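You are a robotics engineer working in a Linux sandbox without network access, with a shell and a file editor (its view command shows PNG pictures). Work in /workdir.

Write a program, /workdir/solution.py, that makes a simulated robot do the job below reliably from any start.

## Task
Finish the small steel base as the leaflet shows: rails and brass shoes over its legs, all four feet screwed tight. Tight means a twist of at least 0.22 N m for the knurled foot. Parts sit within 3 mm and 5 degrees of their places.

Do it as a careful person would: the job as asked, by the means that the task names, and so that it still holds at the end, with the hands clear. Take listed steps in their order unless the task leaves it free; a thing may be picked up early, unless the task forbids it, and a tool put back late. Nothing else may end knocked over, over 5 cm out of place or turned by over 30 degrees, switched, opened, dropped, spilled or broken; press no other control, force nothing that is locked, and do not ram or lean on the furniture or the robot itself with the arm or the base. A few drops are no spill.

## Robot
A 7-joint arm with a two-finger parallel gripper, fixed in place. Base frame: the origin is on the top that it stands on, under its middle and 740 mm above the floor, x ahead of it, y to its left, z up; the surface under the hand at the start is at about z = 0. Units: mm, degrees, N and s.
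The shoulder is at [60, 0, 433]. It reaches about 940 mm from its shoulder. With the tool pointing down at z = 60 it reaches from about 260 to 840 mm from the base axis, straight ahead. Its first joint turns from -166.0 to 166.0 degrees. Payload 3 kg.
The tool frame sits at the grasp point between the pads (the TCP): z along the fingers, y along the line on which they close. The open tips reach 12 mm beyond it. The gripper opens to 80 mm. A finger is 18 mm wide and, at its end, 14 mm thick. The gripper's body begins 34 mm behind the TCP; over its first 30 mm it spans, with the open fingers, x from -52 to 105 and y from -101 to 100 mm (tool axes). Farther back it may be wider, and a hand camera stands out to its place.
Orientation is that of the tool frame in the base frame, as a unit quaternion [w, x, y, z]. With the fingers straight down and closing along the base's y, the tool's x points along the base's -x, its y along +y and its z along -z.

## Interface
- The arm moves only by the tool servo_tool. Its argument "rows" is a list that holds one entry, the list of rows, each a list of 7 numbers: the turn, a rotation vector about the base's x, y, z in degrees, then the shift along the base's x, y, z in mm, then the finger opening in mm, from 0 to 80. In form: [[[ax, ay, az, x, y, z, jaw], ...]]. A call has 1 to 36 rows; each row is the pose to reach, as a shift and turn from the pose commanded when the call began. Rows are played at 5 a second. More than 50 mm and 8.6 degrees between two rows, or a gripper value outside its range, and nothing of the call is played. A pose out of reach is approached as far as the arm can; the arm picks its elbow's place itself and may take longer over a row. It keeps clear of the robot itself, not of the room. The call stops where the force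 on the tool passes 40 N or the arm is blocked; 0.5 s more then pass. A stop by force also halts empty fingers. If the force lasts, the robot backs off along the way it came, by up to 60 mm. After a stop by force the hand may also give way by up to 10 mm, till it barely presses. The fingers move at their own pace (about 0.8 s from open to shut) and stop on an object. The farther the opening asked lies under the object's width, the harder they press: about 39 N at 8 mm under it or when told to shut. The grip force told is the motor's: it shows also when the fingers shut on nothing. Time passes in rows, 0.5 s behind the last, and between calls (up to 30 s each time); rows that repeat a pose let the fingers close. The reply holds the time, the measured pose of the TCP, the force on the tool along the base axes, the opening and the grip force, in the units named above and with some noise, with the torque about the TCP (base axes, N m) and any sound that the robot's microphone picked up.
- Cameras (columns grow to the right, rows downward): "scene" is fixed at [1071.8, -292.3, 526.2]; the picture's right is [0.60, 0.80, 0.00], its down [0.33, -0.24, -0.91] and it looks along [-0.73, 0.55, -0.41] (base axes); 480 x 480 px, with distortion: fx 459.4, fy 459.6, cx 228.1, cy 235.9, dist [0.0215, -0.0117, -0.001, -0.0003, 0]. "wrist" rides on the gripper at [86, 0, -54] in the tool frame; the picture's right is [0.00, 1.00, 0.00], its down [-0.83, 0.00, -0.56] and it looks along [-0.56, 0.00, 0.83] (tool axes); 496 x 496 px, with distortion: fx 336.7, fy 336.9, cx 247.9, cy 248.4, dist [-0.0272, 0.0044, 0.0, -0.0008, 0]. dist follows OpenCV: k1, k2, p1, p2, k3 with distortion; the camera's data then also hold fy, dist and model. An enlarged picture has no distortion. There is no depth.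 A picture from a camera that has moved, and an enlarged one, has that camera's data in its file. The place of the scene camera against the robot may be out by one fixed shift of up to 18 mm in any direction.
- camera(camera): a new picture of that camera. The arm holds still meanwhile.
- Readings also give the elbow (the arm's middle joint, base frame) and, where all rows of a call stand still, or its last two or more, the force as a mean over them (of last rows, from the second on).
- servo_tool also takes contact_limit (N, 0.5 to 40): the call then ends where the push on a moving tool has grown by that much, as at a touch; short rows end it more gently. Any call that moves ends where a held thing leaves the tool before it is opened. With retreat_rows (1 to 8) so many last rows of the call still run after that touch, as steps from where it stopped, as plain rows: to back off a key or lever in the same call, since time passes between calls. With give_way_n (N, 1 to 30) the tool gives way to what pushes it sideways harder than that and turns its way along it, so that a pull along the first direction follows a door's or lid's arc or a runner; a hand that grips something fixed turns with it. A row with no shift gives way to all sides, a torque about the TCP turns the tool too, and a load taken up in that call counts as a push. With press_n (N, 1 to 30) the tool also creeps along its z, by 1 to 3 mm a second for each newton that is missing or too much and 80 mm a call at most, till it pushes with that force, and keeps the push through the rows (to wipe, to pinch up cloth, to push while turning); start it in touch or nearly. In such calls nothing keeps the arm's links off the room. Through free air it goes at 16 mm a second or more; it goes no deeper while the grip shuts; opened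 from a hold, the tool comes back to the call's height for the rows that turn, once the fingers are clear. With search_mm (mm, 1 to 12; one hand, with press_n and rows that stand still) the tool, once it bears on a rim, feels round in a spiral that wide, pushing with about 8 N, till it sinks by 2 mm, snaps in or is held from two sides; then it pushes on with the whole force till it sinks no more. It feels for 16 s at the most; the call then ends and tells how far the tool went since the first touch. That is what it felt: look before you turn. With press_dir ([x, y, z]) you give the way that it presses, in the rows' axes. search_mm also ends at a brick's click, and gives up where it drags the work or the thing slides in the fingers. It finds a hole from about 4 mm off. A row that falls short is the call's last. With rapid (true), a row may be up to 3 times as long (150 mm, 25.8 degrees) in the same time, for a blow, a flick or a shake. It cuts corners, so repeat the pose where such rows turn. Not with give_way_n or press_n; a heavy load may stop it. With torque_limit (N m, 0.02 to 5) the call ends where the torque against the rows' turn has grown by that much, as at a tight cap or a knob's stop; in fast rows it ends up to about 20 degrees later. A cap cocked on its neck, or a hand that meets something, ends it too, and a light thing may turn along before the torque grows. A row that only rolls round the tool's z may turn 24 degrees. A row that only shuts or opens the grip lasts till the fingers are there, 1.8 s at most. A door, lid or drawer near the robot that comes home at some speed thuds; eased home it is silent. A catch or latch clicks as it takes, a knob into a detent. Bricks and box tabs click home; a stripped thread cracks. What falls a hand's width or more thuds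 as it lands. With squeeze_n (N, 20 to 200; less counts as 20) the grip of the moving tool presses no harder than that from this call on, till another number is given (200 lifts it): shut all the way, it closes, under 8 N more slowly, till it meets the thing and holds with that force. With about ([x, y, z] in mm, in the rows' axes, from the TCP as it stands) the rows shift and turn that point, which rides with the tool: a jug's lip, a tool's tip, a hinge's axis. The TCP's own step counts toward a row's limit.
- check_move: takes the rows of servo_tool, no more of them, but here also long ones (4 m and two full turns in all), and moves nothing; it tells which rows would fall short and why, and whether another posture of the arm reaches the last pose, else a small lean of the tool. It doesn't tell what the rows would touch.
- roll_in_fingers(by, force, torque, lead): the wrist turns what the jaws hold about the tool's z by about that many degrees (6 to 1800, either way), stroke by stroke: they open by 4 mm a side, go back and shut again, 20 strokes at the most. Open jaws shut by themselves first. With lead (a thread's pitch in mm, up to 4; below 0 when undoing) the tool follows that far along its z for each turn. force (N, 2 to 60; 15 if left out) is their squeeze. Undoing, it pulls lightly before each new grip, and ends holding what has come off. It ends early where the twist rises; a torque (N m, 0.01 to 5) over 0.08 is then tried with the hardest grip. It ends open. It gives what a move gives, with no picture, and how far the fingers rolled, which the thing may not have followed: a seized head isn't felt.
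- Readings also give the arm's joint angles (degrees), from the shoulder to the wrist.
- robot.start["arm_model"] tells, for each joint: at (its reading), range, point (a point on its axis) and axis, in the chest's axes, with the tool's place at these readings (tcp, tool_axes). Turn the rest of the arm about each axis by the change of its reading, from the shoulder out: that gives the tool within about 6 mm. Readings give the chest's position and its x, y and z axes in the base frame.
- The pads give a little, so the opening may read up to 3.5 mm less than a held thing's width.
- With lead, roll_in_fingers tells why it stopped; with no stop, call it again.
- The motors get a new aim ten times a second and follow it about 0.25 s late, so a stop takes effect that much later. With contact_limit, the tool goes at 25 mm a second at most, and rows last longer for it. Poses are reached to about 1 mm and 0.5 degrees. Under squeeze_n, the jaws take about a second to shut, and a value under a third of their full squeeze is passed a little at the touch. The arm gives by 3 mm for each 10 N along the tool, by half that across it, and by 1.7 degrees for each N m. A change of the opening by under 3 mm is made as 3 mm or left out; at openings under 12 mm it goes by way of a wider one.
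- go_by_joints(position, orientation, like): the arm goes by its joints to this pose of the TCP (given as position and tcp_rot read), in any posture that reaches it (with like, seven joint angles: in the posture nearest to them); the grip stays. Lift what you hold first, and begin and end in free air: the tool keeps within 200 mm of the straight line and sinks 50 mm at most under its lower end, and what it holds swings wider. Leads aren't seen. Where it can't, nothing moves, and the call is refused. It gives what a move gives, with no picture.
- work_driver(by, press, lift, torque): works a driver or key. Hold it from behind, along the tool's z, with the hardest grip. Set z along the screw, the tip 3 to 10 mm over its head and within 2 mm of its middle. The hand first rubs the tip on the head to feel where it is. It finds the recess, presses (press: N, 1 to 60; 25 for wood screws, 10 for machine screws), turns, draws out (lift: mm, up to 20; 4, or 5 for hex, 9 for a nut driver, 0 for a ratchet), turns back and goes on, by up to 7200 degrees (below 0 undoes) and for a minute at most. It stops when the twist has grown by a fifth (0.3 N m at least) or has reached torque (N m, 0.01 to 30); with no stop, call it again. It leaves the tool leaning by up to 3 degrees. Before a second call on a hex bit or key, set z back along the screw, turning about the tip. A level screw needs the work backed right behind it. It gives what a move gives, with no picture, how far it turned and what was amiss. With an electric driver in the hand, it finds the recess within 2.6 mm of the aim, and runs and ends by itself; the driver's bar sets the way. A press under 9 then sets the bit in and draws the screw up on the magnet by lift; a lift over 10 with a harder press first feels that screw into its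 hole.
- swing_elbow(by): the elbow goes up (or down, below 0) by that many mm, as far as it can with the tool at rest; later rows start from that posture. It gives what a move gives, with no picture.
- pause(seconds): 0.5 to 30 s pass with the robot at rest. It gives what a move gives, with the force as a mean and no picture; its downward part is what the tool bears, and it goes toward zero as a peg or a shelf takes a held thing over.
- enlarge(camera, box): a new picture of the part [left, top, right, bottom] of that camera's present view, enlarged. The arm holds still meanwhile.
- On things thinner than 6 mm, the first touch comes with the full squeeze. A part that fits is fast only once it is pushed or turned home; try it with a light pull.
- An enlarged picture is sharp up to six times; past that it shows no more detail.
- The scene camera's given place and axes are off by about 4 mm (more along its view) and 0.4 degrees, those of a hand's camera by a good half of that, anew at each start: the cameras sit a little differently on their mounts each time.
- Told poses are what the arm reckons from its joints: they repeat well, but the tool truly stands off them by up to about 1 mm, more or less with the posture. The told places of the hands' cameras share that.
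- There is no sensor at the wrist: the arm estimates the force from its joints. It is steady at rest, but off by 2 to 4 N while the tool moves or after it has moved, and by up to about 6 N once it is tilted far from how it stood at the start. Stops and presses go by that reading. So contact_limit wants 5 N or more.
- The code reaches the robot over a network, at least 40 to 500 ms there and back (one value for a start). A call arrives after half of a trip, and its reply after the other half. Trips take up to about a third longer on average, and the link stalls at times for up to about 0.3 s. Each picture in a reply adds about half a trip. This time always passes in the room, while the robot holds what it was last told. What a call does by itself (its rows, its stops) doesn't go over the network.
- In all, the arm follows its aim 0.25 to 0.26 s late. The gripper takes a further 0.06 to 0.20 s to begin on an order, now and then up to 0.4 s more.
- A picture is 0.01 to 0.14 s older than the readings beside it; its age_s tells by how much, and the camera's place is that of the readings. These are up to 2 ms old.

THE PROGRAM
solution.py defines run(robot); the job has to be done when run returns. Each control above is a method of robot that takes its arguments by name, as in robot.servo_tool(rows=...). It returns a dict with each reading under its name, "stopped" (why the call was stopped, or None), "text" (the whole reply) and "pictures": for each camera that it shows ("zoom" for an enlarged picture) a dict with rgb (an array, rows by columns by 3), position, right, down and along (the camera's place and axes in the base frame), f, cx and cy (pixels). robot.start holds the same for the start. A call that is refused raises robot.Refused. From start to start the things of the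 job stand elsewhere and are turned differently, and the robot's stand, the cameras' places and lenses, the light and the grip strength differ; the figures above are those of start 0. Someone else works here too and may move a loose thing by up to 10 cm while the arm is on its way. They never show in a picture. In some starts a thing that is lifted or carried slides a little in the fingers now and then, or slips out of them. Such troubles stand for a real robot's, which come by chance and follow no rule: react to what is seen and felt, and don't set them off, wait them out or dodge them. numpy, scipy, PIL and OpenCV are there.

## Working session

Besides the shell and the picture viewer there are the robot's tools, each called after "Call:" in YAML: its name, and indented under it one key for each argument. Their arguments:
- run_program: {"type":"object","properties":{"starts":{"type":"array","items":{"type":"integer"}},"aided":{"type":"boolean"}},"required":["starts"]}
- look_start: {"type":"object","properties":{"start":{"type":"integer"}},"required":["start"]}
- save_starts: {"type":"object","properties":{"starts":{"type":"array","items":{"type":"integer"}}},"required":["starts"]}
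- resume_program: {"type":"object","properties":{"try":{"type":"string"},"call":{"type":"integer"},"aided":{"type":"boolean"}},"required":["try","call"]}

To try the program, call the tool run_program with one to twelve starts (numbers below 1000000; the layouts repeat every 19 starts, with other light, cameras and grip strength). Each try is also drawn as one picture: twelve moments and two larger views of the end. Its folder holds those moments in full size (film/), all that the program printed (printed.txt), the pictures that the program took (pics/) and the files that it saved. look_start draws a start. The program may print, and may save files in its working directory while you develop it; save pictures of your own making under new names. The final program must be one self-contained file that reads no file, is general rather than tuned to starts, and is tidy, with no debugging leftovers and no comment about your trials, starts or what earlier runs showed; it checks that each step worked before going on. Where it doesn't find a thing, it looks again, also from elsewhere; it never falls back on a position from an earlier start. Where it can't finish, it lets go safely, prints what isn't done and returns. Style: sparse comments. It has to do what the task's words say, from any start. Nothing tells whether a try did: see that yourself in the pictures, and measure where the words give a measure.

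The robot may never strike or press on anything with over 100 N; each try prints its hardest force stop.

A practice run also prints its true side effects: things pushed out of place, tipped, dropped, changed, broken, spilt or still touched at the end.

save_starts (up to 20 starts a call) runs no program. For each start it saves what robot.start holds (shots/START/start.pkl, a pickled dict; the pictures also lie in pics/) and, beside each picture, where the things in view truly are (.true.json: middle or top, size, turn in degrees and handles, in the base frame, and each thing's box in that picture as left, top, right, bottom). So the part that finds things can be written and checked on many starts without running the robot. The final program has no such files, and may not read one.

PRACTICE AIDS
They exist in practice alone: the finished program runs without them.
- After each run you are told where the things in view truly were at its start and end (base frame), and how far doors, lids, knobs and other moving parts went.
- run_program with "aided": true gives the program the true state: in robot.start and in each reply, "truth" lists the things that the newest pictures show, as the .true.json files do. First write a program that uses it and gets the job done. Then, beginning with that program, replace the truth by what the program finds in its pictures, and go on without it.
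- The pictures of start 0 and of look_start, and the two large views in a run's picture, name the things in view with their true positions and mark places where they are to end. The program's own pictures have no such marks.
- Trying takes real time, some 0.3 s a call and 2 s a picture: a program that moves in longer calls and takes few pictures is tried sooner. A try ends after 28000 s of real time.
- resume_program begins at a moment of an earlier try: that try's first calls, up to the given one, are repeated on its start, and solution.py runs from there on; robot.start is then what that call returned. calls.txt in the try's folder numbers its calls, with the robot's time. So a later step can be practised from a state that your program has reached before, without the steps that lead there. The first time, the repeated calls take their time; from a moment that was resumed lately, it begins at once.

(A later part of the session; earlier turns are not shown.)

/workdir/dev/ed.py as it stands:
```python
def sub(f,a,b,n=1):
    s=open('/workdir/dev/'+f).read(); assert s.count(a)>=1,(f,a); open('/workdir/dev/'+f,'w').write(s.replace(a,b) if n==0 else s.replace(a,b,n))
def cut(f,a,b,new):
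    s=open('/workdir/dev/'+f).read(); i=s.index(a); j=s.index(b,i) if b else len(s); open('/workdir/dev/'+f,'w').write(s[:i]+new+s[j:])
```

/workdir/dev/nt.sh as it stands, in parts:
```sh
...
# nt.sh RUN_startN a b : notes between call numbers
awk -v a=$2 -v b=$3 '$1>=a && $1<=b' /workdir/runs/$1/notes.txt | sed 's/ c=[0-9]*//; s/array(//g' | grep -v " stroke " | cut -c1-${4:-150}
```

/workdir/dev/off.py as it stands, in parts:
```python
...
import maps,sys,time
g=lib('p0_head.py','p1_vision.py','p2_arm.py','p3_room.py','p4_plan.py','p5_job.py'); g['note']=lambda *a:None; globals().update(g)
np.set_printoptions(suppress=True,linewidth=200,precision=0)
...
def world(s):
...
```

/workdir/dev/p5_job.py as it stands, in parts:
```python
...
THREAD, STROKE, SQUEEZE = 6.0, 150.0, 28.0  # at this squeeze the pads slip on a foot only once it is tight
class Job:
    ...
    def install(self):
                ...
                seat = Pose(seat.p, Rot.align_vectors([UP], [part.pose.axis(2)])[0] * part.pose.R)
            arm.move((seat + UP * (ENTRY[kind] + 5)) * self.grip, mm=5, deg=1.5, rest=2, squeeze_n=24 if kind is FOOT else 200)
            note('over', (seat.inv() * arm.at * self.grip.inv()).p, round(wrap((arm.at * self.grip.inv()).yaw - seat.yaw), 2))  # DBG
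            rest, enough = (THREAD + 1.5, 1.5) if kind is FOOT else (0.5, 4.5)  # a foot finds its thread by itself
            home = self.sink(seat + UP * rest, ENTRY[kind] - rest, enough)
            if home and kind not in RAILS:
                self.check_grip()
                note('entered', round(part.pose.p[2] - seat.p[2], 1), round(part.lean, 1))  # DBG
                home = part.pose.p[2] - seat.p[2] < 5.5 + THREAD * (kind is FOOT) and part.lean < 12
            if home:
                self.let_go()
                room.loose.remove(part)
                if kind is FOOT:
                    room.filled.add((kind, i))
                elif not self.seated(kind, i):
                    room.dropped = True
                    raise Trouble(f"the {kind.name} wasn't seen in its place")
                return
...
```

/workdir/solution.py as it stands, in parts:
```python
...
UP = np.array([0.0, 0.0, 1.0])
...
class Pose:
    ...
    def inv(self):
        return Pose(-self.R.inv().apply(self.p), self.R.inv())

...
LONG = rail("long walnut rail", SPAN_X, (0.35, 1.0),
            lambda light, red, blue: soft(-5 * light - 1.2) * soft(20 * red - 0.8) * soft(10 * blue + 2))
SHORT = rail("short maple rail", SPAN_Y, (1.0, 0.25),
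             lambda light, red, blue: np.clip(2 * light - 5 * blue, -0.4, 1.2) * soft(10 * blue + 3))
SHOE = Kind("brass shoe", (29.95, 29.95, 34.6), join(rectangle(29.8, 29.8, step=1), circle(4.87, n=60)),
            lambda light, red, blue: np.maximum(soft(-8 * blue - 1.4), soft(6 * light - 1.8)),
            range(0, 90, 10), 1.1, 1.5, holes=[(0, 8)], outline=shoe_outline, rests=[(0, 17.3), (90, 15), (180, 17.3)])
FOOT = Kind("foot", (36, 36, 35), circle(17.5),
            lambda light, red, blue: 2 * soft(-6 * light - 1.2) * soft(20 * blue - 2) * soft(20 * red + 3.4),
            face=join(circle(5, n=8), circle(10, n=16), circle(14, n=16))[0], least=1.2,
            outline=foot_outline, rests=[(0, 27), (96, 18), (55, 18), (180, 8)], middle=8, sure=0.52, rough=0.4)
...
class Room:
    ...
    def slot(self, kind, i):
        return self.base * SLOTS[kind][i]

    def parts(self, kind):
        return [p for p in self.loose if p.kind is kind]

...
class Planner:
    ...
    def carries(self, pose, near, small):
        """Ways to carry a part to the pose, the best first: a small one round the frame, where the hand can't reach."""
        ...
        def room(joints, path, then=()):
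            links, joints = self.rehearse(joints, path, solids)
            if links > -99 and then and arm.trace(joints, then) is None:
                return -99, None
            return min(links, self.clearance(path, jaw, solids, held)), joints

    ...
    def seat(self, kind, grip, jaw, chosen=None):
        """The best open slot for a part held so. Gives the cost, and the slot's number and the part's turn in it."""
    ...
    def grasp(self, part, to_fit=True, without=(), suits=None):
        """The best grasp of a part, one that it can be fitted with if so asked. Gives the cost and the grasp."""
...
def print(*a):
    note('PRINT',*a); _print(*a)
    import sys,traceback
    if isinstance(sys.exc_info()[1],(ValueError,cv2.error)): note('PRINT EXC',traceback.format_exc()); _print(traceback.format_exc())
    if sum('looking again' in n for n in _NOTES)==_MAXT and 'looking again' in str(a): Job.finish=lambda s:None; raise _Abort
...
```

View /workdir/dev/a.png

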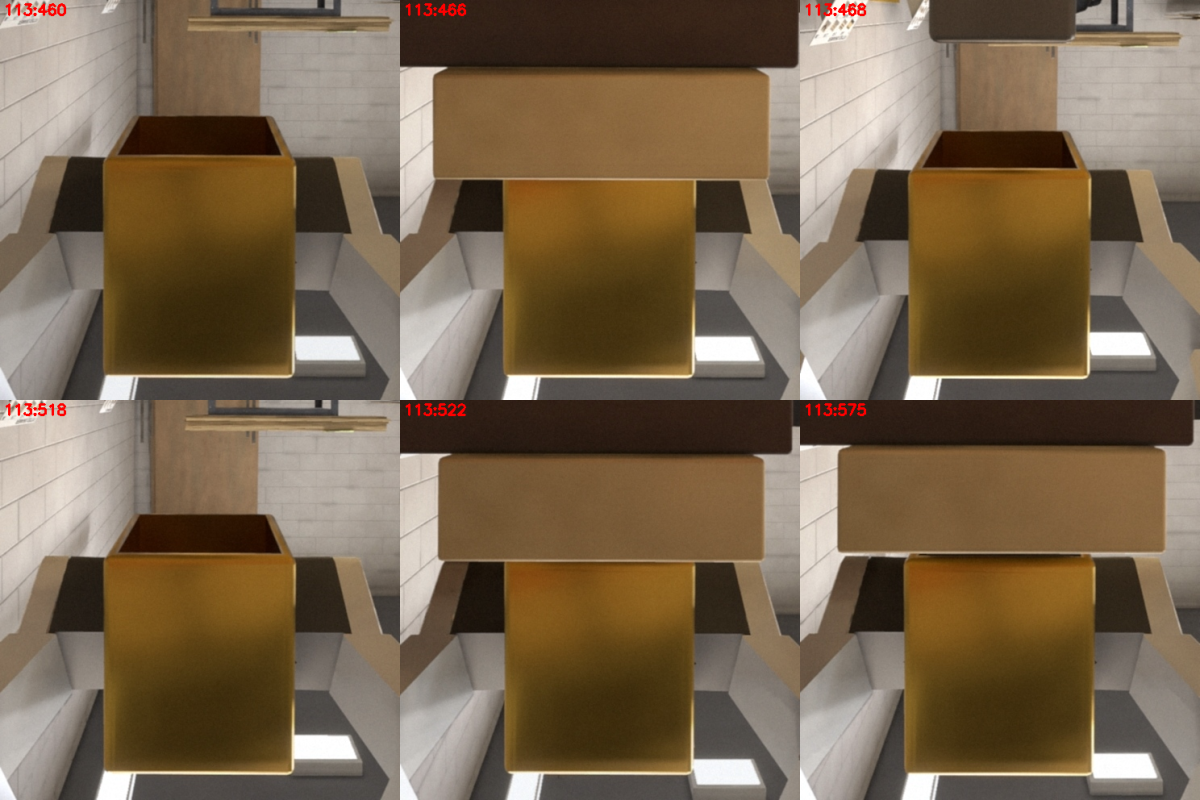

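```bash
cd /workdir/dev; python3 - <<'E'
from ed import *
sub('p5_job.py','''                home = part.pose.p[2] - seat.p[2] < 5.5 + THREAD * (kind is FOOT) and part.lean < 12
''','''                height = part.pose.p[2] - seat.p[2]
                home = height < 14 if kind is SHOE else height < THREAD + 5.5 and part.lean < 12
''')
E
cat full.sh clean.sh; ./full.sh; python3 -m py_compile ../solution.py && echo ok; python3 - <<'E'
from off import *
import time
for s in (8,0,13):
    job=world(s); room=job.room; pl=job.planner; arm=job.arm
    room.filled={(k,i) for k in (LONG,SHORT) for i in range(2)}
    p=room.parts(SHOE)[0]; G=pl.grasp(p)[1]
    for i in range(4):
        arm.goal=p.pose*G.grip+UP*90; over=(room.slot(SHOE,i)+UP*60)*G.grip; t=time.time()
        w=pl.carries(over,False,True)[0]; q=room.base.inv()([x.p for x in w])
        print(s,i,len(w),f'{time.time()-t:.1f}s',q[::max(len(q)//6,1),:2].round().tolist())
E
```

```text
#!/bin/bash
cd /workdir/dev; ./mk.sh p0_head.py p1_vision.py p2_arm.py p3_room.py p4_plan.py p5_job.py "$@"
#!/bin/bash
cd /workdir/dev; cat p0_head.py p1_vision.py p2_arm.py p3_room.py p4_plan.py p5_job.py | grep -v '# DBG' > ../solution.py; python3 -m py_compile ../solution.py; grep -n "note(" ../solution.py; python3 -m pyflakes ../solution.py 2>/dev/null; wc -l ../solution.py
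ok
8 0 46 0.3s [[-131.0, -210.0], [-153.0, -168.0], [-203.0, 39.0], [-191.0, 153.0], [-39.0, 184.0], [159.0, 164.0], [149.0, 106.0]]
8 1 25 0.3s [[-131.0, -210.0], [-135.0, -207.0], [-180.0, -170.0], [-199.0, -142.0], [-183.0, -63.0], [-143.0, 46.0], [-125.0, 80.0]]
8 2 18 0.3s [[-131.0, -210.0], [-131.0, -210.0], [-132.0, -193.0], [-132.0, -154.0], [-129.0, -109.0], [-126.0, -84.0]]
8 3 24 0.3s [[-131.0, -210.0], [-123.0, -205.0], [-54.0, -169.0], [75.0, -134.0], [161.0, -135.0], [152.0, -109.0]]
0 0 41 0.4s [[119.0, -288.0], [129.0, -275.0], [164.0, -221.0], [205.0, -109.0], [218.0, 29.0], [207.0, 119.0], [174.0, 126.0]]
0 1 47 0.4s [[119.0, -288.0], [137.0, -264.0], [194.0, -150.0], [217.0, 38.0], [202.0, 142.0], [88.0, 149.0], [-99.0, 95.0]]
0 2 37 0.4s [[119.0, -288.0], [114.0, -274.0], [91.0, -228.0], [36.0, -156.0], [-41.0, -99.0], [-96.0, -74.0], [-125.0, -80.0]]
0 3 37 0.4s [[119.0, -288.0], [121.0, -281.0], [128.0, -253.0], [135.0, -200.0], [135.0, -139.0], [129.0, -97.0], [125.0, -80.0]]
13 0 23 0.3s [[115.0, -250.0], [115.0, -250.0], [115.0, -207.0], [124.0, -149.0], [119.0, -124.0], [107.0, -53.0], [114.0, 38.0], [125.0, 80.0]]
13 1 33 0.3s [[115.0, -250.0], [97.0, -249.0], [-13.0, -230.0], [-153.0, -176.0], [-199.0, -141.0], [-173.0, -30.0], [-129.0, 73.0]]
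13 2 21 0.3s [[107.0, -252.0], [45.0, -266.0], [16.0, -268.0], [-12.0, -244.0], [-61.0, -190.0], [-103.0, -126.0], [-122.0, -87.0]]
13 3 19 0.3s [[115.0, -250.0], [115.0, -250.0], [111.0, -229.0], [108.0, -184.0], [113.0, -127.0], [121.0, -91.0], [125.0, -80.0]]
```

Call:
run_program:
  starts: [147,148,149,150,151,152,153,154,155,156,157,158]

```text
start 147: the program ran to its end; ended at 2100 s after 1426 calls; force stops 0; side effects: none; picture: runs/028_start147/film.png
truly, at the start (base frame, mm): long walnut rail middle [671.0, 343.0, 7.0], turned -46.0 degrees; long walnut rail middle [708.0, 449.0, 7.0], turned -48.0 degrees; short maple rail middle [429.0, -23.0, 7.0], turned -46.0 degrees; short maple rail middle [367.0, -68.0, 7.0], turned -46.0 degrees; brass leg shoe middle [471.0, 310.0, 17.0], turned -83.0 degrees; brass leg shoe middle [253.0, 246.0, 17.0], turned 157.0 degrees; brass leg shoe middle [421.0, 255.0, 17.0], turned -43.0 degrees; brass leg shoe middle [165.0, 119.0, 17.0], turned -27.0 degrees; knurled foot middle [325.0, 284.0, 18.0], turned 131.0 degrees; knurled foot middle [423.0, 377.0, 18.0], turned -85.0 degrees; knurled foot middle [210.0, 182.0, 18.0], turned -84.0 degrees; knurled foot middle [352.0, 196.0, 22.0], turned 174.0 degrees
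truly, at the end (base frame, mm): long walnut rail middle [491.0, 219.0, 87.0], turned -135.0 degrees; long walnut rail middle [604.0, 106.0, 87.0], turned -135.0 degrees; short maple rail middle [636.0, 251.0, 101.0], turned 135.0 degrees; short maple rail middle [460.0, 73.0, 101.0], turned -45.0 degrees; brass leg shoe middle [516.0, 17.0, 125.0], turned -135.0 degrees; brass leg shoe middle [403.0, 130.0, 125.0], turned 134.0 degrees; brass leg shoe middle [579.0, 307.0, 125.0], turned 43.0 degrees; brass leg shoe middle [693.0, 194.0, 125.0], turned 133.0 degrees; knurled foot middle [403.0, 130.0, 146.0], turned -9.0 degrees; knurled foot middle [579.0, 307.0, 146.0], turned 135.0 degrees; knurled foot middle [693.0, 194.0, 146.0], turned -13.0 degrees; knurled foot middle [547.0, 45.0, 111.0], turned 165.0 degrees
the arm was stopped: stopped in row 9: the held thing left the tool; looking again
the foot wasn't seen in its leg; looking again
no loose foot was found; looking again
no loose foot was found; looking again
no loose foot was found; looking again
no loose foot was found; looking again
no loose foot was found; looking again
no loose foot was found; looking again
no loose foot was found; looking again

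start 148: the program ran to its end; ended at 1398 s after 779 calls; force stops 0; side effects: none; picture: runs/028_start148/film.png
truly, at the start (base frame, mm): long walnut rail middle [212.0, 350.0, 7.0], turned 91.0 degrees; long walnut rail middle [32.0, 290.0, 7.0], turned -42.0 degrees; short maple rail middle [615.0, 379.0, 7.0], turned 93.0 degrees; short maple rail middle [715.0, 369.0, 7.0], turned 102.0 degrees; brass leg shoe middle [453.0, 200.0, 17.0], turned 9.0 degrees; brass leg shoe middle [322.0, 208.0, 17.0], turned 74.0 degrees; brass leg shoe middle [346.0, 96.0, 17.0], turned -173.0 degrees; brass leg shoe middle [268.0, 97.0, 17.0], turned -74.0 degrees; knurled foot middle [513.0, 210.0, 22.0], turned 0.0 degrees; knurled foot middle [392.0, 207.0, 18.0], turned -59.0 degrees; knurled foot middle [632.0, 38.0, 18.0], turned -115.0 degrees; knurled foot middle [496.0, 41.0, 18.0], turned -53.0 degrees; small steel base middle [400.0, 375.0, 70.0], turned 0.0 degrees
truly, at the end (base frame, mm): long walnut rail middle [399.0, 454.0, 87.0], turned 0.0 degrees; long walnut rail middle [399.0, 294.0, 87.0], turned 180.0 degrees; short maple rail middle [274.0, 374.0, 101.0], turned 90.0 degrees; short maple rail middle [523.0, 374.0, 101.0], turned 90.0 degrees; brass leg shoe middle [523.0, 293.0, 125.0], turned -1.0 degrees; brass leg shoe middle [524.0, 453.0, 125.0], turned 89.0 degrees; brass leg shoe middle [274.0, 454.0, 125.0], turned -91.0 degrees; brass leg shoe middle [273.0, 294.0, 125.0], turned -1.0 degrees; knurled foot middle [524.0, 293.0, 146.0], turned -136.0 degrees; knurled foot middle [524.0, 453.0, 146.0], turned 170.0 degrees; knurled foot middle [274.0, 454.0, 146.0], turned 179.0 degrees; knurled foot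 middle [274.0, 294.0, 146.0], turned -113.0 degrees; small steel base middle [399.0, 374.0, 70.0], turned 0.0 degrees
The base is finished.

start 149: the program ran to its end; ended at 1411 s after 816 calls; force stops 0; side effects: none; picture: runs/028_start149/film.png
truly, at the start (base frame, mm): long walnut rail middle [477.0, -531.0, 7.0], turned -137.0 degrees; long walnut rail middle [638.0, -582.0, 7.0], turned 11.0 degrees; short maple rail middle [75.0, -352.0, 7.0], turned -139.0 degrees; short maple rail middle [28.0, -238.0, 7.0], turned -151.0 degrees; brass leg shoe middle [460.0, -343.0, 17.0], turned -92.0 degrees; brass leg shoe middle [530.0, -330.0, 17.0], turned 142.0 degrees; brass leg shoe middle [449.0, -227.0, 17.0], turned -130.0 degrees; brass leg shoe middle [411.0, -294.0, 17.0], turned -25.0 degrees; knurled foot middle [242.0, 7.0, 18.0], turned -100.0 degrees; knurled foot middle [310.0, -110.0, 18.0], turned 143.0 degrees; knurled foot middle [352.0, -95.0, 18.0], turned 133.0 degrees; knurled foot middle [330.0, -10.0, 18.0], turned -146.0 degrees; small steel base middle [301.0, -406.0, 70.0], turned 135.0 degrees
truly, at the end (base frame, mm): long walnut rail middle [247.0, -464.0, 87.0], turned 135.0 degrees; long walnut rail middle [361.0, -352.0, 87.0], turned -46.0 degrees; short maple rail middle [390.0, -497.0, 101.0], turned -135.0 degrees; short maple rail middle [215.0, -319.0, 101.0], turned -135.0 degrees; brass leg shoe middle [334.0, -553.0, 125.0], turned -137.0 degrees; brass leg shoe middle [448.0, -441.0, 125.0], turned -137.0 degrees; brass leg shoe middle [159.0, -375.0, 125.0], turned -136.0 degrees; brass leg shoe middle [272.0, -263.0, 125.0], turned -137.0 degrees; knurled foot middle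 [448.0, -441.0, 146.0], turned -86.0 degrees; knurled foot middle [272.0, -263.0, 146.0], turned 50.0 degrees; knurled foot middle [334.0, -553.0, 146.0], turned -37.0 degrees; knurled foot middle [158.0, -375.0, 146.0], turned 10.0 degrees; small steel base middle [303.0, -408.0, 70.0], turned 135.0 degrees
The base is finished.

start 150: the program ran to its end; ended at 1352 s after 815 calls; force stops 0; side effects: none; picture: runs/028_start150/film.png
truly, at the start (base frame, mm): long walnut rail middle [746.0, 251.0, 7.0], turned -46.0 degrees; long walnut rail middle [819.0, 345.0, 7.0], turned -42.0 degrees; short maple rail middle [472.0, -55.0, 7.0], turned -48.0 degrees; short maple rail middle [344.0, -104.0, 7.0], turned -14.0 degrees; brass leg shoe middle [551.0, 277.0, 17.0], turned 28.0 degrees; brass leg shoe middle [363.0, 217.0, 17.0], turned 127.0 degrees; brass leg shoe middle [338.0, 174.0, 17.0], turned -134.0 degrees; brass leg shoe middle [512.0, 186.0, 17.0], turned -87.0 degrees; knurled foot middle [265.0, 192.0, 18.0], turned -64.0 degrees; knurled foot middle [419.0, 256.0, 18.0], turned 131.0 degrees; knurled foot middle [327.0, 103.0, 18.0], turned -129.0 degrees; knurled foot middle [220.0, 84.0, 18.0], turned -155.0 degrees; small steel base middle [619.0, 88.0, 70.0], turned -135.0 degrees
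truly, at the end (base frame, mm): long walnut rail middle [564.0, 146.0, 87.0], turned -135.0 degrees; long walnut rail middle [676.0, 32.0, 87.0], turned 45.0 degrees; short maple rail middle [709.0, 177.0, 101.0], turned -45.0 degrees; short maple rail middle [530.0, 1.0, 101.0], turned -45.0 degrees; brass leg shoe middle [587.0, -55.0, 125.0], turned 133.0 degrees; brass leg shoe middle [765.0, 120.0, 125.0], turned 133.0 degrees; brass leg shoe middle [652.0, 234.0, 125.0], turned -136.0 degrees; brass leg shoe middle [475.0, 58.0, 125.0], turned -136.0 degrees; knurled foot middle [765.0, 120.0, 146.0], turned 172.0 degrees; knurled foot middle [652.0, 234.0, 146.0], turned 8.0 degrees; knurled foot middle [587.0, -56.0, 146.0], turned 59.0 degrees; knurled foot middle [475.0, 58.0, 146.0], turned 109.0 degrees; small steel base middle [620.0, 89.0, 70.0], turned -135.0 degrees
The base is finished.

start 151: the program ran to its end; ended at 1821 s after 934 calls; force stops 0; side effects: none; picture: runs/028_start151/film.png
truly, at the start (base frame, mm): long walnut rail middle [692.0, 328.0, 7.0], turned -43.0 degrees; long walnut rail middle [718.0, 479.0, 7.0], turned -55.0 degrees; short maple rail middle [407.0, 21.0, 7.0], turned -37.0 degrees; short maple rail middle [391.0, -99.0, 7.0], turned -57.0 degrees; brass leg shoe middle [507.0, 333.0, 17.0], turned 172.0 degrees; brass leg shoe middle [177.0, 188.0, 17.0], turned 59.0 degrees; brass leg shoe middle [306.0, 356.0, 17.0], turned -110.0 degrees; brass leg shoe middle [421.0, 263.0, 17.0], turned 6.0 degrees; knurled foot middle [454.0, 462.0, 18.0], turned -97.0 degrees; knurled foot middle [296.0, 271.0, 18.0], turned 68.0 degrees; knurled foot middle [372.0, 327.0, 18.0],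 turned 154.0 degrees; knurled foot middle [175.0, 90.0, 18.0], turned -179.0 degrees; small steel base middle [548.0, 159.0, 70.0], turned -135.0 degrees
truly, at the end (base frame, mm): long walnut rail middle [494.0, 217.0, 87.0], turned -135.0 degrees; long walnut rail middle [606.0, 103.0, 87.0], turned 45.0 degrees; short maple rail middle [638.0, 248.0, 101.0], turned 135.0 degrees; short maple rail middle [461.0, 71.0, 101.0], turned -45.0 degrees; brass leg shoe middle [581.0, 305.0, 125.0], turned 134.0 degrees; brass leg shoe middle [694.0, 192.0, 125.0], turned 133.0 degrees; brass leg shoe middle [404.0, 128.0, 125.0], turned -136.0 degrees; brass leg shoe middle [518.0, 14.0, 125.0], turned -46.0 degrees; knurled foot middle [581.0, 305.0, 146.0], turned 123.0 degrees; knurled foot middle [695.0, 192.0, 146.0], turned -75.0 degrees; knurled foot middle [405.0, 128.0, 146.0], turned 15.0 degrees; knurled foot middle [518.0, 15.0, 146.0], turned 90.0 degrees; small steel base middle [550.0, 160.0, 70.0], turned -135.0 degrees
the arm was stopped: stopped in row 8: the held thing left the tool; looking again
the arm was stopped: stopped in row 6: the held thing left the tool; looking again
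the arm was stopped: stopped in row 8: the held thing left the tool; looking again
The base is finished.

start 152: the program ran to its end; ended at 999 s after 482 calls; force stops 0; side effects: none; picture: runs/028_start152/film.png
truly, at the start (base frame, mm): long walnut rail middle [90.0, 334.0, 7.0], turned 93.0 degrees; long walnut rail middle [-6.0, 325.0, 7.0], turned 90.0 degrees; short maple rail middle [503.0, 382.0, 7.0], turned 89.0 degrees; short maple rail middle [612.0, 432.0, 7.0], turned 79.0 degrees; brass leg shoe middle [419.0, 87.0, 17.0], turned -156.0 degrees; brass leg shoe middle [246.0, 240.0, 17.0], turned -121.0 degrees; brass leg shoe middle [475.0, 70.0, 17.0], turned -56.0 degrees; brass leg shoe middle [239.0, 140.0, 17.0], turned -160.0 degrees; knurled foot middle [325.0, 226.0, 18.0], turned 120.0 degrees; knurled foot middle [478.0, 147.0, 18.0], turned -86.0 degrees; knurled foot middle [312.0, 100.0, 18.0], turned 7.0 degrees; knurled foot middle [617.0, 210.0, 22.0], turned 0.0 degrees; small steel base middle [300.0, 375.0, 70.0], turned 0.0 degrees; leaflet middle [8.0, 621.0, 133.0], turned 1.0 degrees
truly, at the end (base frame, mm): long walnut rail middle [301.0, 456.0, 87.0], turned -180.0 degrees; long walnut rail middle [301.0, 296.0, 87.0], turned -180.0 degrees; short maple rail middle [426.0, 376.0, 101.0], turned 90.0 degrees; short maple rail middle [177.0, 376.0, 101.0], turned 90.0 degrees; brass leg shoe middle [176.0, 455.0, 125.0], turned -180.0 degrees; brass leg shoe middle [164.0, 202.0, 17.0], turned -124.0 degrees; brass leg shoe middle [426.0, 296.0, 125.0], turned 0.0 degrees; brass leg shoe middle [426.0, 456.0, 125.0], turned 90.0 degrees; knurled foot middle [402.0, -24.0, 18.0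], turned 107.0 degrees; knurled foot middle [478.0, 147.0, 18.0], turned -86.0 degrees; knurled foot middle [312.0, 100.0, 18.0], turned 7.0 degrees; knurled foot middle [617.0, 210.0, 22.0], turned 0.0 degrees
the brass shoe isn't where it was; looking again
the arm was stopped: stopped in row 7: the held thing left the tool; looking again
the arm was stopped: stopped in row 5: the held thing left the tool; looking again
the arm was stopped: stopped in row 10: the held thing left the tool; looking again
no way was found to take the brass shoe; looking again
no way was found to take the brass shoe; looking again
no way was found to take the brass shoe; looking again
no way was found to take the brass shoe; looking again
no way was found to take the brass shoe; looking again

start 153: the program ran to its end; ended at 1291 s after 761 calls; force stops 0; side effects: none; picture: runs/028_start153/film.png
truly, at the start (base frame, mm): long walnut rail middle [685.0, 186.0, 7.0], turned -42.0 degrees; long walnut rail middle [747.0, 328.0, 7.0], turned -43.0 degrees; short maple rail middle [442.0, -171.0, 7.0], turned -40.0 degrees; short maple rail middle [382.0, -271.0, 7.0], turned -44.0 degrees; brass leg shoe middle [489.0, 181.0, 17.0], turned 47.0 degrees; brass leg shoe middle [424.0, 263.0, 17.0], turned -4.0 degrees; brass leg shoe middle [531.0, 249.0, 17.0], turned 142.0 degrees; brass leg shoe middle [397.0, 186.0, 17.0], turned 100.0 degrees; knurled foot middle [333.0, 87.0, 18.0], turned -21.0 degrees; knurled foot middle [415.0, 121.0, 18.0], turned -37.0 degrees; knurled foot middle [255.0, -42.0, 22.0], turned -135.0 degrees; knurled foot middle [222.0, 122.0, 18.0], turned -96.0 degrees; small steel base middle [548.0, 18.0, 70.0],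 turned -135.0 degrees; leaflet middle [936.0, 54.0, 133.0], turned -135.0 degrees
truly, at the end (base frame, mm): long walnut rail middle [492.0, 76.0, 87.0], turned -136.0 degrees; long walnut rail middle [604.0, -38.0, 87.0], turned 45.0 degrees; short maple rail middle [636.0, 107.0, 101.0], turned 134.0 degrees; short maple rail middle [458.0, -68.0, 101.0], turned -46.0 degrees; brass leg shoe middle [514.0, -126.0, 125.0], turned 133.0 degrees; brass leg shoe middle [581.0, 163.0, 125.0], turned -47.0 degrees; brass leg shoe middle [402.0, -12.0, 125.0], turned -137.0 degrees; brass leg shoe middle [693.0, 49.0, 125.0], turned 133.0 degrees; knurled foot middle [581.0, 164.0, 146.0], turned -37.0 degrees; knurled foot middle [693.0, 49.0, 146.0], turned -82.0 degrees; knurled foot middle [514.0, -126.0, 146.0], turned 145.0 degrees; knurled foot middle [402.0, -12.0, 146.0], turned 163.0 degrees; small steel base middle [548.0, 19.0, 70.0], turned -135.0 degrees
The base is finished.

start 154: the program ran to its end; ended at 1793 s after 909 calls; force stops 0; side effects: none; picture: runs/028_start154/film.png
truly, at the start (base frame, mm): long walnut rail middle [84.0, 333.0, 7.0], turned 94.0 degrees; long walnut rail middle [-30.0, 320.0, 7.0], turned -104.0 degrees; short maple rail middle [502.0, 473.0, 7.0], turned 101.0 degrees; short maple rail middle [608.0, 429.0, 7.0], turned 92.0 degrees; brass leg shoe middle [259.0, 42.0, 17.0], turned -12.0 degrees; brass leg shoe middle [287.0, 150.0, 17.0], turned 100.0 degrees; brass leg shoe middle [308.0, 220.0, 17.0], turned 90.0 degrees; brass leg shoe middle [547.0, 270.0, 17.0], turned 100.0 degrees; knurled foot middle [212.0, 159.0, 18.0], turned 92.0 degrees; knurled foot middle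 [587.0, 127.0, 18.0], turned 37.0 degrees; knurled foot middle [549.0, 210.0, 22.0], turned 0.0 degrees; knurled foot middle [617.0, 210.0, 22.0], turned 0.0 degrees; small steel base middle [300.0, 375.0, 70.0], turned 0.0 degrees
truly, at the end (base frame, mm): long walnut rail middle [303.0, 455.0, 87.0], turned -179.0 degrees; long walnut rail middle [304.0, 295.0, 87.0], turned 1.0 degrees; short maple rail middle [428.0, 376.0, 101.0], turned 91.0 degrees; short maple rail middle [179.0, 373.0, 101.0], turned 91.0 degrees; brass leg shoe middle [427.0, 456.0, 125.0], turned 90.0 degrees; brass leg shoe middle [180.0, 293.0, 125.0], turned 179.0 degrees; brass leg shoe middle [178.0, 453.0, 125.0], turned 180.0 degrees; brass leg shoe middle [429.0, 297.0, 125.0], turned -1.0 degrees; knurled foot middle [430.0, 296.0, 146.0], turned -24.0 degrees; knurled foot middle [180.0, 293.0, 146.0], turned -20.0 degrees; knurled foot middle [428.0, 456.0, 146.0], turned -58.0 degrees; knurled foot middle [178.0, 453.0, 146.0], turned -51.0 degrees; small steel base middle [304.0, 375.0, 70.0], turned 1.0 degrees
the arm was stopped: stopped in row 9: the held thing left the tool; looking again
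the arm was stopped: stopped in row 6: the held thing left the tool; looking again
the arm was stopped: stopped in row 6: the held thing left the tool; looking again
The base is finished.

start 155: the program ran to its end; ended at 644 s after 302 calls; force stops 0; side effects: none; picture: runs/028_start155/film.png
truly, at the start (base frame, mm): long walnut rail middle [101.0, 327.0, 7.0], turned 87.0 degrees; long walnut rail middle [-1.0, 328.0, 7.0], turned 84.0 degrees; short maple rail middle [501.0, 393.0, 7.0], turned 89.0 degrees; short maple rail middle [617.0, 365.0, 7.0], turned 77.0 degrees; brass leg shoe middle [460.0, 106.0, 17.0], turned 179.0 degrees; brass leg shoe middle [250.0, 158.0, 17.0], turned 41.0 degrees; brass leg shoe middle [397.0, 124.0, 17.0], turned 122.0 degrees; brass leg shoe middle [336.0, 178.0, 17.0], turned 89.0 degrees; knurled foot middle [179.0, 224.0, 18.0], turned 43.0 degrees; knurled foot middle [717.0, 204.0, 18.0], turned 51.0 degrees; knurled foot middle [603.0, 182.0, 21.0], turned 177.0 degrees; knurled foot middle [547.0, 109.0, 18.0], turned -65.0 degrees; small steel base middle [300.0, 375.0, 70.0], turned 0.0 degrees; leaflet middle [0.0, 624.0, 133.0], turned 0.0 degrees
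truly, at the end (base frame, mm): long walnut rail middle [300.0, 295.0, 87.0], turned 180.0 degrees; long walnut rail middle [-76.0, 298.0, 7.0], turned 84.0 degrees; short maple rail middle [501.0, 393.0, 7.0], turned 89.0 degrees; short maple rail middle [617.0, 365.0, 7.0], turned 77.0 degrees; brass leg shoe middle [460.0, 106.0, 17.0], turned 179.0 degrees; brass leg shoe middle [250.0, 158.0, 17.0], turned 41.0 degrees; brass leg shoe middle [397.0, 124.0, 17.0], turned 122.0 degrees; brass leg shoe middle [336.0, 178.0, 17.0], turned 89.0 degrees; knurled foot middle [405.0, -1.0, 18.0], turned 58.0 degrees; knurled foot middle [717.0, 204.0, 18.0], turned 51.0 degrees; knurled foot middle [603.0, 182.0, 21.0], turned 177.0 degrees; knurled foot middle [547.0, 109.0, 18.0], turned -65.0 degrees; leaflet middle [0.0, 624.0, 133.0], turned 0.0 degrees; small steel base middle [300.0, 375.0, 70.0], turned 0.0 degrees
the long walnut rail isn't where it was; looking again
the long walnut rail isn't where it was; looking again
the long walnut rail isn't where it was; looking again
the long walnut rail isn't where it was; looking again
the long walnut rail isn't where it was; looking again
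the long walnut rail isn't where it was; looking again
the long walnut rail isn't where it was; looking again
the long walnut rail isn't where it was; looking again
the long walnut rail isn't where it was; looking again

start 156: the program ran to its end; ended at 971 s after 463 calls; force stops 0; side effects: none; picture: runs/028_start156/film.png
truly, at the start (base frame, mm): long walnut rail middle [694.0, 106.0, 7.0], turned -92.0 degrees; long walnut rail middle [763.0, 105.0, 7.0], turned -90.0 degrees; short maple rail middle [312.0, -43.0, 7.0], turned -90.0 degrees; short maple rail middle [242.0, -107.0, 7.0], turned -93.0 degrees; brass leg shoe middle [567.0, 165.0, 17.0], turned -125.0 degrees; brass leg shoe middle [450.0, 289.0, 17.0], turned -65.0 degrees; brass leg shoe middle [576.0, 300.0, 17.0], turned 107.0 degrees; brass leg shoe middle [508.0, 173.0, 17.0], turned -153.0 degrees; knurled foot middle [299.0, 295.0, 18.0], turned 95.0 degrees; knurled foot middle [573.0, 244.0, 18.0], turned -83.0 degrees; knurled foot middle [391.0, 312.0, 18.0], turned 7.0 degrees; knurled foot middle [231.0, 264.0, 18.0], turned -137.0 degrees; small steel base middle [500.0, 25.0, 70.0], turned 180.0 degrees
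truly, at the end (base frame, mm): long walnut rail middle [501.0, 105.0, 87.0], turned 0.0 degrees; long walnut rail middle [499.0, -55.0, 87.0], turned 180.0 degrees; short maple rail middle [375.0, 25.0, 101.0], turned 90.0 degrees; short maple rail middle [625.0, 23.0, 101.0], turned -90.0 degrees; brass leg shoe middle [588.0, 136.0, 15.0], turned 173.0 degrees; brass leg shoe middle [625.0, -56.0, 125.0], turned -90.0 degrees; brass leg shoe middle [625.0, 104.0, 125.0], turned 0.0 degrees; brass leg shoe middle [375.0, -54.0, 125.0], turned 180.0 degrees; knurled foot middle [299.0, 295.0, 18.0], turned 95.0 degrees; knurled foot middle [573.0, 244.0, 18.0], turned -83.0 degrees; knurled foot middle [391.0, 312.0, 18.0], turned 7.0 degrees; knurled foot middle [231.0, 264.0, 18.0], turned -137.0 degrees; small steel base middle [500.0, 25.0, 70.0], turned 180.0 degrees
the arm was stopped: stopped in row 5: the held thing left the tool; looking again
the arm was stopped: stopped in row 5: the held thing left the tool; looking again
the brass shoe isn't where it was; looking again
the arm was stopped: stopped in row 15: the held thing left the tool; looking again
no way was found to take the brass shoe; looking again
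no way was found to take the brass shoe; looking again
no way was found to take the brass shoe; looking again
no way was found to take the brass shoe; looking again
no way was found to take the brass shoe; looking again

start 157: the program ran to its end; ended at 1410 s after 821 calls; force stops 0; side effects: none; picture: runs/028_start157/film.png
truly, at the start (base frame, mm): long walnut rail middle [712.0, -109.0, 7.0], turned -85.0 degrees; long walnut rail middle [833.0, 17.0, 7.0], turned 94.0 degrees; short maple rail middle [289.0, -285.0, 7.0], turned 84.0 degrees; brass leg shoe middle [516.0, 56.0, 17.0], turned 116.0 degrees; brass leg shoe middle [583.0, 25.0, 17.0], turned -96.0 degrees; brass leg shoe middle [635.0, 27.0, 17.0], turned 65.0 degrees; brass leg shoe middle [507.0, -32.0, 17.0], turned -33.0 degrees; knurled foot middle [612.0, -38.0, 18.0], turned -85.0 degrees; knurled foot middle [427.0, 119.0, 18.0], turned -69.0 degrees; knurled foot middle [342.0, 121.0, 18.0], turned 122.0 degrees; knurled foot middle [215.0, 41.0, 18.0], turned -43.0 degrees
truly, at the end (base frame, mm): long walnut rail middle [500.0, -92.0, 87.0], turned 180.0 degrees; long walnut rail middle [499.0, -252.0, 87.0], turned 0.0 degrees; short maple rail middle [624.0, -172.0, 101.0], turned 90.0 degrees; short maple rail middle [374.0, -170.0, 101.0], turned -90.0 degrees; brass leg shoe middle [374.0, -91.0, 125.0], turned 89.0 degrees; brass leg shoe middle [373.0, -251.0, 125.0], turned -1.0 degrees; brass leg shoe middle [625.0, -92.0, 125.0], turned -92.0 degrees; brass leg shoe middle [623.0, -252.0, 125.0], turned -91.0 degrees; knurled foot middle [375.0, -91.0, 146.0], turned 127.0 degrees; knurled foot middle [624.0, -252.0, 146.0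], turned 145.0 degrees; knurled foot middle [625.0, -92.0, 146.0], turned -27.0 degrees; knurled foot middle [374.0, -251.0, 146.0], turned -20.0 degrees; small steel base middle [499.0, -172.0, 70.0], turned 180.0 degrees
The base is finished.

start 158: the program ran to its end; ended at 1471 s after 826 calls; force stops 0; side effects: none; picture: runs/028_start158/film.png
truly, at the start (base frame, mm): long walnut rail middle [721.0, 275.0, 7.0], turned -45.0 degrees; long walnut rail middle [800.0, 362.0, 7.0], turned 135.0 degrees; short maple rail middle [487.0, -80.0, 7.0], turned -45.0 degrees; short maple rail middle [389.0, -139.0, 7.0], turned -42.0 degrees; brass leg shoe middle [465.0, 362.0, 17.0], turned 33.0 degrees; brass leg shoe middle [592.0, 317.0, 17.0], turned -73.0 degrees; brass leg shoe middle [448.0, 259.0, 17.0], turned 146.0 degrees; brass leg shoe middle [241.0, 171.0, 17.0], turned -71.0 degrees; knurled foot middle [557.0, 221.0, 18.0], turned 152.0 degrees; knurled foot middle [464.0, 183.0, 18.0], turned -8.0 degrees; knurled foot middle [303.0, 96.0, 18.0], turned -52.0 degrees; small steel base middle [619.0, 88.0, 70.0], turned -135.0 degrees
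truly, at the end (base frame, mm): long walnut rail middle [562.0, 146.0, 87.0], turned -135.0 degrees; long walnut rail middle [674.0, 32.0, 87.0], turned 45.0 degrees; short maple rail middle [707.0, 177.0, 101.0], turned -45.0 degrees; short maple rail middle [529.0, 2.0, 101.0], turned -45.0 degrees; brass leg shoe middle [763.0, 120.0, 125.0], turned 44.0 degrees; brass leg shoe middle [473.0, 58.0, 125.0], turned 43.0 degrees; brass leg shoe middle [651.0, 234.0, 125.0], turned 133.0 degrees; brass leg shoe middle [585.0, -56.0, 125.0], turned 134.0 degrees; knurled foot middle [651.0, 234.0, 146.0], turned -22.0 degrees; knurled foot middle [473.0, 58.0, 146.0], turned -68.0 degrees; knurled foot middle [586.0, -56.0, 146.0], turned -83.0 degrees; knurled foot middle [764.0, 120.0, 146.0], turned -129.0 degrees; small steel base middle [618.0, 89.0, 70.0], turned -135.0 degrees
The base is finished.
```

```bash
cd /workdir; mkdir -p dev/bak28; cp dev/p*.py dev/bak28/; n=$(grep -n "wasn't seen in its leg" runs/028_start147/notes.txt | head -1 | cut -d: -f1); sed -n "$((n-42)),$((n+22))p" runs/028_start147/notes.txt | sed 's/ c=[0-9]*//; s/array(//g' | cut -c1-150
```

```text
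760 t=1394 spot foot's head 0.25 [10.7 29.3 -1.1] 0.88
761 t=1394 spot foot's head 0.32 [-5.1  8.7  0.7] 0.12
761 t=1394 spot foot's head 0.26 [ 9.5 19.9 -1.8] 0.68
761 t=1394 spot foot's head 0.12 [11.9 29.5 -2.8] 0.87
763 t=1396 spot foot's head 0.44 [ 8.3 -4.4 -2.6] 0.12
764 t=1396 spot foot's head 0.3 [ 5.5 -4.5 -5.2] 0.05
764 t=1396 spot foot's head 0.08 [35.5  6.1 -1.8] 0.67
764 t=1396 spot foot's head 0.17 [20.4  9.1  2.8] 0.67
766 t=1398 spot foot's head 0.28 [ 7.3  2.7 -3.4] 0.55
766 t=1398 spot foot's head 0.28 [-6.3 -5.1 -3.5] 0.02
766 t=1398 spot foot's head 0.17 [15.  11.8 -0.6] 0.71
767 t=1398 spot foot's head 0.19 [ 5.   1.1 -0.6] 0.56
767 t=1398 spot foot's head 0.31 [ -6.1 -12.3  -1.6] 0.02
767 t=1398 spot foot's head 0.2 [13.4 13.5  1.1] 0.79
769 t=1400 spot foot's head 0.19 [-5.8  8.9  0.6] 0.5
769 t=1400 spot foot's head 0.39 [-16.9  -1.9  -0.3] 0.03
770 t=1400 spot foot's head 0.27 [-17.7  -1.8   1.1] 0.02
770 t=1400 spot foot's head 0.27 [-6.6  9.2  0.4] 0.49
770 t=1400 spot foot's head 0.37 [-39.   13.4  -3.6] 0.0
772 t=1403 spot foot's head 0.36 [ -0.5 -13.7  -5.7] 0.05
772 t=1403 spot foot's head 0.33 [ 9.8 -6.5 -0.4] 0.47
773 t=1403 spot foot's head 0.27 [ -1.4 -17.2  -1.1] 0.02
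773 t=1403 spot foot's head 0.13 [-17.3  37.4  -1. ] 0.44
773 t=1403 spot foot's head 0.19 [12.3 -3.2 -1.2] 0.52
775 t=1405 spot foot's head 0.35 [-16.1   2.9  -1.4] 0.02
775 t=1405 spot foot's head 0.28 [-6.   4.9 -3.2] 0.14
776 t=1405 spot foot's head 0.34 [-17.8   3.3   0.8] 0.02
776 t=1405 spot foot's head 0.27 [-34.2  18.5  -4.5] 0.02
776 t=1405 spot foot's head 0.11 [-1.7 30.7 -1.2] 0.72
778 t=1408 spot foot's head 0.36 [  3.9 -14.1  -3.4] 0.02
779 t=1408 spot foot's head 0.31 [  4.7 -16.9   0. ] 0.02
779 t=1408 spot foot's head 0.12 [35.  -1.6 -2.4] 0.86
781 t=1411 spot foot's head 0.21 [-26.3  -1.5   0.9] 0.03
782 t=1411 spot foot's head 0.2 [-23.6  -1.2  -1.6] 0.02
782 t=1411 spot foot's head 0.19 [-19.4   4.6   0.3] 0.27
782 t=1411 spot foot's head 0.07 [-9.8 -1.1 -3.7] 0.21
784 t=1413 spot foot's head 0.36 [  0.3 -22.6  -2.6] 0.0
784 t=1413 spot foot's head 0.2 [18.9  3.5 -1. ] 0.29
784 t=1413 spot foot's head 0.17 [2.7 0.3 3. ] 0.2
785 t=1413 spot foot's head 0.28 [ -4.5 -31.1   1.1] 0.05
785 t=1413 spot foot's head 0.22 [23.1  9.8  3.6] 0.18
785 t=1413 spot foot's head 0.21 [ 33.8 -12.9  -0.6] 0.44
785 t=1413 PRINT the foot wasn't seen in its leg; looking again
792 t=1424 fit_rails 0.93 [546.54 163.56 140.  ] -135.0
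799 t=1438 spot foot's head 0.35 [ 6.3 -0.2 -3.3] 0.19
799 t=1438 spot foot's head 0.34 [13.9  8.6 -1.2] 0.51
799 t=1438 spot foot's head 0.1 [25.9 16.1 -5.3] 0.78
800 t=1438 spot foot's head 0.21 [17.1 13.5 -3.9] 0.71
800 t=1438 spot foot's head 0.18 [-0.9  1.  -1.1] 0.08
802 t=1440 spot foot's head 0.35 [-9.2  1.9 -4.6] 0.02
802 t=1440 spot foot's head 0.26 [10.8 29.  -1.7] 0.84
803 t=1440 spot foot's head 0.36 [-5.3  7.6 -0.5] 0.1
803 t=1440 spot foot's head 0.18 [15.1 28.6 -1.1] 0.77
805 t=1443 spot foot's head 0.37 [ 9.  -2.7 -6.2] 0.17
806 t=1443 spot foot's head 0.41 [10.8 -4.2 -1.4] 0.23
806 t=1443 spot foot's head 0.08 [35.1  4.6  0.4] 0.66
806 t=1443 spot foot's head 0.23 [21.1  8.2  0.8] 0.71
808 t=1445 spot foot's head 0.17 [ 5.7  1.7 -2.6] 0.55
808 t=1445 spot foot's head 0.31 [-7.5 -5.8 -5.6] 0.02
808 t=1445 spot foot's head 0.22 [13.4 12.9  0.5] 0.76
809 t=1445 spot foot's head 0.2 [ 6.4  1.6 -3.1] 0.55
809 t=1445 spot foot's head 0.24 [ -6.8 -12.7  -0.9] 0.02
809 t=1445 spot foot's head 0.33 [ -9.  -18.6  -3.8] 0.06
811 t=1447 spot foot's head 0.22 [-6.2  8.  -0.1] 0.49
811 t=1447 spot foot's head 0.38 [-18.6  -2.8   1.2] 0.02
```

```bash
cd /workdir; grep -v "spot ring" runs/028_start155/notes.txt | sed 's/ c=[0-9]*//; s/array(//g' | cut -c1-150 | sed -n '15,75p'
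```

```text
54 t=63 PICK foot [179. 224.  27.] 2 grip [ 4. -1. -0.] tilt 42 jaw 50 lifts 2
59 t=95 locate foot 0.99 [-0.8  0.2 -0.9]
61 t=104 shut 34.3
63 t=106 grip 0.94 [ 0.4   0.19 -0.53] 0.3
63 t=106 SET DOWN 0 [407.  -1.  34.]
65 t=115 swing off [ 17.   2. -17. 135.   0.  84.  -0.] [ -0.   2.   0. 135.   0.  84.  -0.]
82 t=178 SLOT 0 0 [[0.5, 0.2, 0. ]), [0.6, 0.1, 0. ])]
82 t=178 PICK long walnut rail [ -2. 328.   6.] 0 grip [-57.   0.   3.] tilt 40 jaw 58 lifts 3
87 t=186 locate long walnut rail 0.06 [-3.1  6.7 -0. ]
87 t=186 PRINT the long walnut rail isn't where it was; looking again
100 t=203 identify long walnut rail [0.98] [-77. 298.   7.] 0
110 t=252 SLOT 0 180 [[-0. ,  0.3, -0.5]), [ 0.1,  0.5, -0.5])]
110 t=252 PICK long walnut rail [101. 327.   7.] 0 grip [45. -0.  1.] tilt 10 jaw 58 lifts 3
115 t=263 locate long walnut rail 0.87 [-1.   0.7 -0. ]
117 t=271 shut 43.7
119 t=274 grip 0.9 [0.8  0.4  0.69] 0.5
122 t=289 mark long walnut rail [0.2 0.3 0. ]
123 t=289 grip 0.82 [-0.    0.02  0.18] 0.2
124 t=292 over [-0.53  0.05 64.62] -0.2
125 t=298 sink 0.0 [-0.36  0.41]
128 t=302 height long walnut rail 0 0.98 0.89 [-0.03 -0.13 -0.17]
134 t=313 SLOT 1 0 [[0.5, 0.4, 0.5]), [ 0.5, -0. ,  0.5])]
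134 t=313 PICK long walnut rail [-77. 298.   7.] 0 grip [-45.   0.   3.] tilt 40 jaw 58 lifts 3
139 t=320 locate long walnut rail 0.03 [-0.3  0.  -0.5]
139 t=320 PRINT the long walnut rail isn't where it was; looking again
146 t=334 fit_rails 0.99 [299.54 374.87 140.  ] -0.2
149 t=337 identify long walnut rail [0.99] [-77. 298.   7.] 0
157 t=358 SLOT 1 0 [[-0.5, -0.2,  0.1]), [-0.5,  0.8,  0.1])]
157 t=358 PICK long walnut rail [-77. 298.   7.] 0 grip [-45.  -0.   3.] tilt 40 jaw 58 lifts 3
162 t=366 locate long walnut rail 0.03 [-0.8 -0.8 -0.7]
162 t=366 PRINT the long walnut rail isn't where it was; looking again
169 t=380 fit_rails 0.99 [299.16 375.04 140.  ] -0.2
172 t=383 identify long walnut rail [0.99] [-77. 297.   7.] 0
180 t=404 SLOT 1 0 [[-0. , -0.3,  0.3]), [-0. ,  0.5,  0.3])]
180 t=404 PICK long walnut rail [-77. 297.   7.] 0 grip [-45.   0.   3.] tilt 40 jaw 58 lifts 3
185 t=412 locate long walnut rail 0.03 [-0.1  4.8 -0.7]
185 t=412 PRINT the long walnut rail isn't where it was; looking again
192 t=426 fit_rails 0.99 [299.61 374.93 140.  ] -0.2
195 t=429 identify long walnut rail [0.97] [-77. 297.   7.] 0
196 t=429 identify foot [0.98 0.98 0.24 0.21 0.48 0.69 0.69 0.7  0.48] [716. 204.  27.] 1
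197 t=429 identify foot [0.98 0.98 0.42 0.4  0.39 0.67 0.66 0.67 0.5 ] [546. 109.  27.] 2
205 t=451 SLOT 1 0 [[-0.5, -0.1, -0.5]), [-0.6,  0.6, -0.5])]
205 t=451 PICK long walnut rail [-77. 297.   7.] 0 grip [-45.   0.   3.] tilt 40 jaw 58 lifts 3
210 t=459 locate long walnut rail 0.03 [-0.1  0.  -0.7]
210 t=459 PRINT the long walnut rail isn't where it was; looking again
217 t=473 fit_rails 0.99 [299.26 375.22 140.  ] -0.2
220 t=476 identify long walnut rail [0.99] [-77. 298.   7.] 0
228 t=497 SLOT 1 0 [[-0.2, -0.3, -0.3]), [-0.2,  0.3, -0.3])]
228 t=497 PICK long walnut rail [-77. 298.   7.] 0 grip [-45.   0.   3.] tilt 40 jaw 58 lifts 3
233 t=505 locate long walnut rail 0.03 [-0.2  0.  -0.6]
233 t=505 PRINT the long walnut rail isn't where it was; looking again
240 t=519 fit_rails 0.99 [298.8  375.08 140.  ] -0.2
243 t=522 identify long walnut rail [0.99] [-77. 297.   7.] 0
251 t=542 SLOT 1 0 [[ 0.3, -0.4,  0.2]), [0.3, 0.4, 0.2])]
251 t=542 PICK long walnut rail [-77. 297.   7.] 0 grip [-45.   0.   3.] tilt 40 jaw 58 lifts 3
256 t=550 locate long walnut rail 0.03 [-0.2  0.  -0.9]
256 t=550 PRINT the long walnut rail isn't where it was; looking again
263 t=564 fit_rails 0.99 [299.5  375.53 140.  ] -0.2
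266 t=568 identify long walnut rail [0.99] [-77. 298.   7.] 0
274 t=590 SLOT 1 0 [[-0.8, -0.9, -0.6]), [-0.4, -0.2, -0.6])]
274 t=590 PICK long walnut rail [-77. 298.   7.] 0 grip [-45.   0.   3.] tilt 40 jaw 58 lifts 3
```

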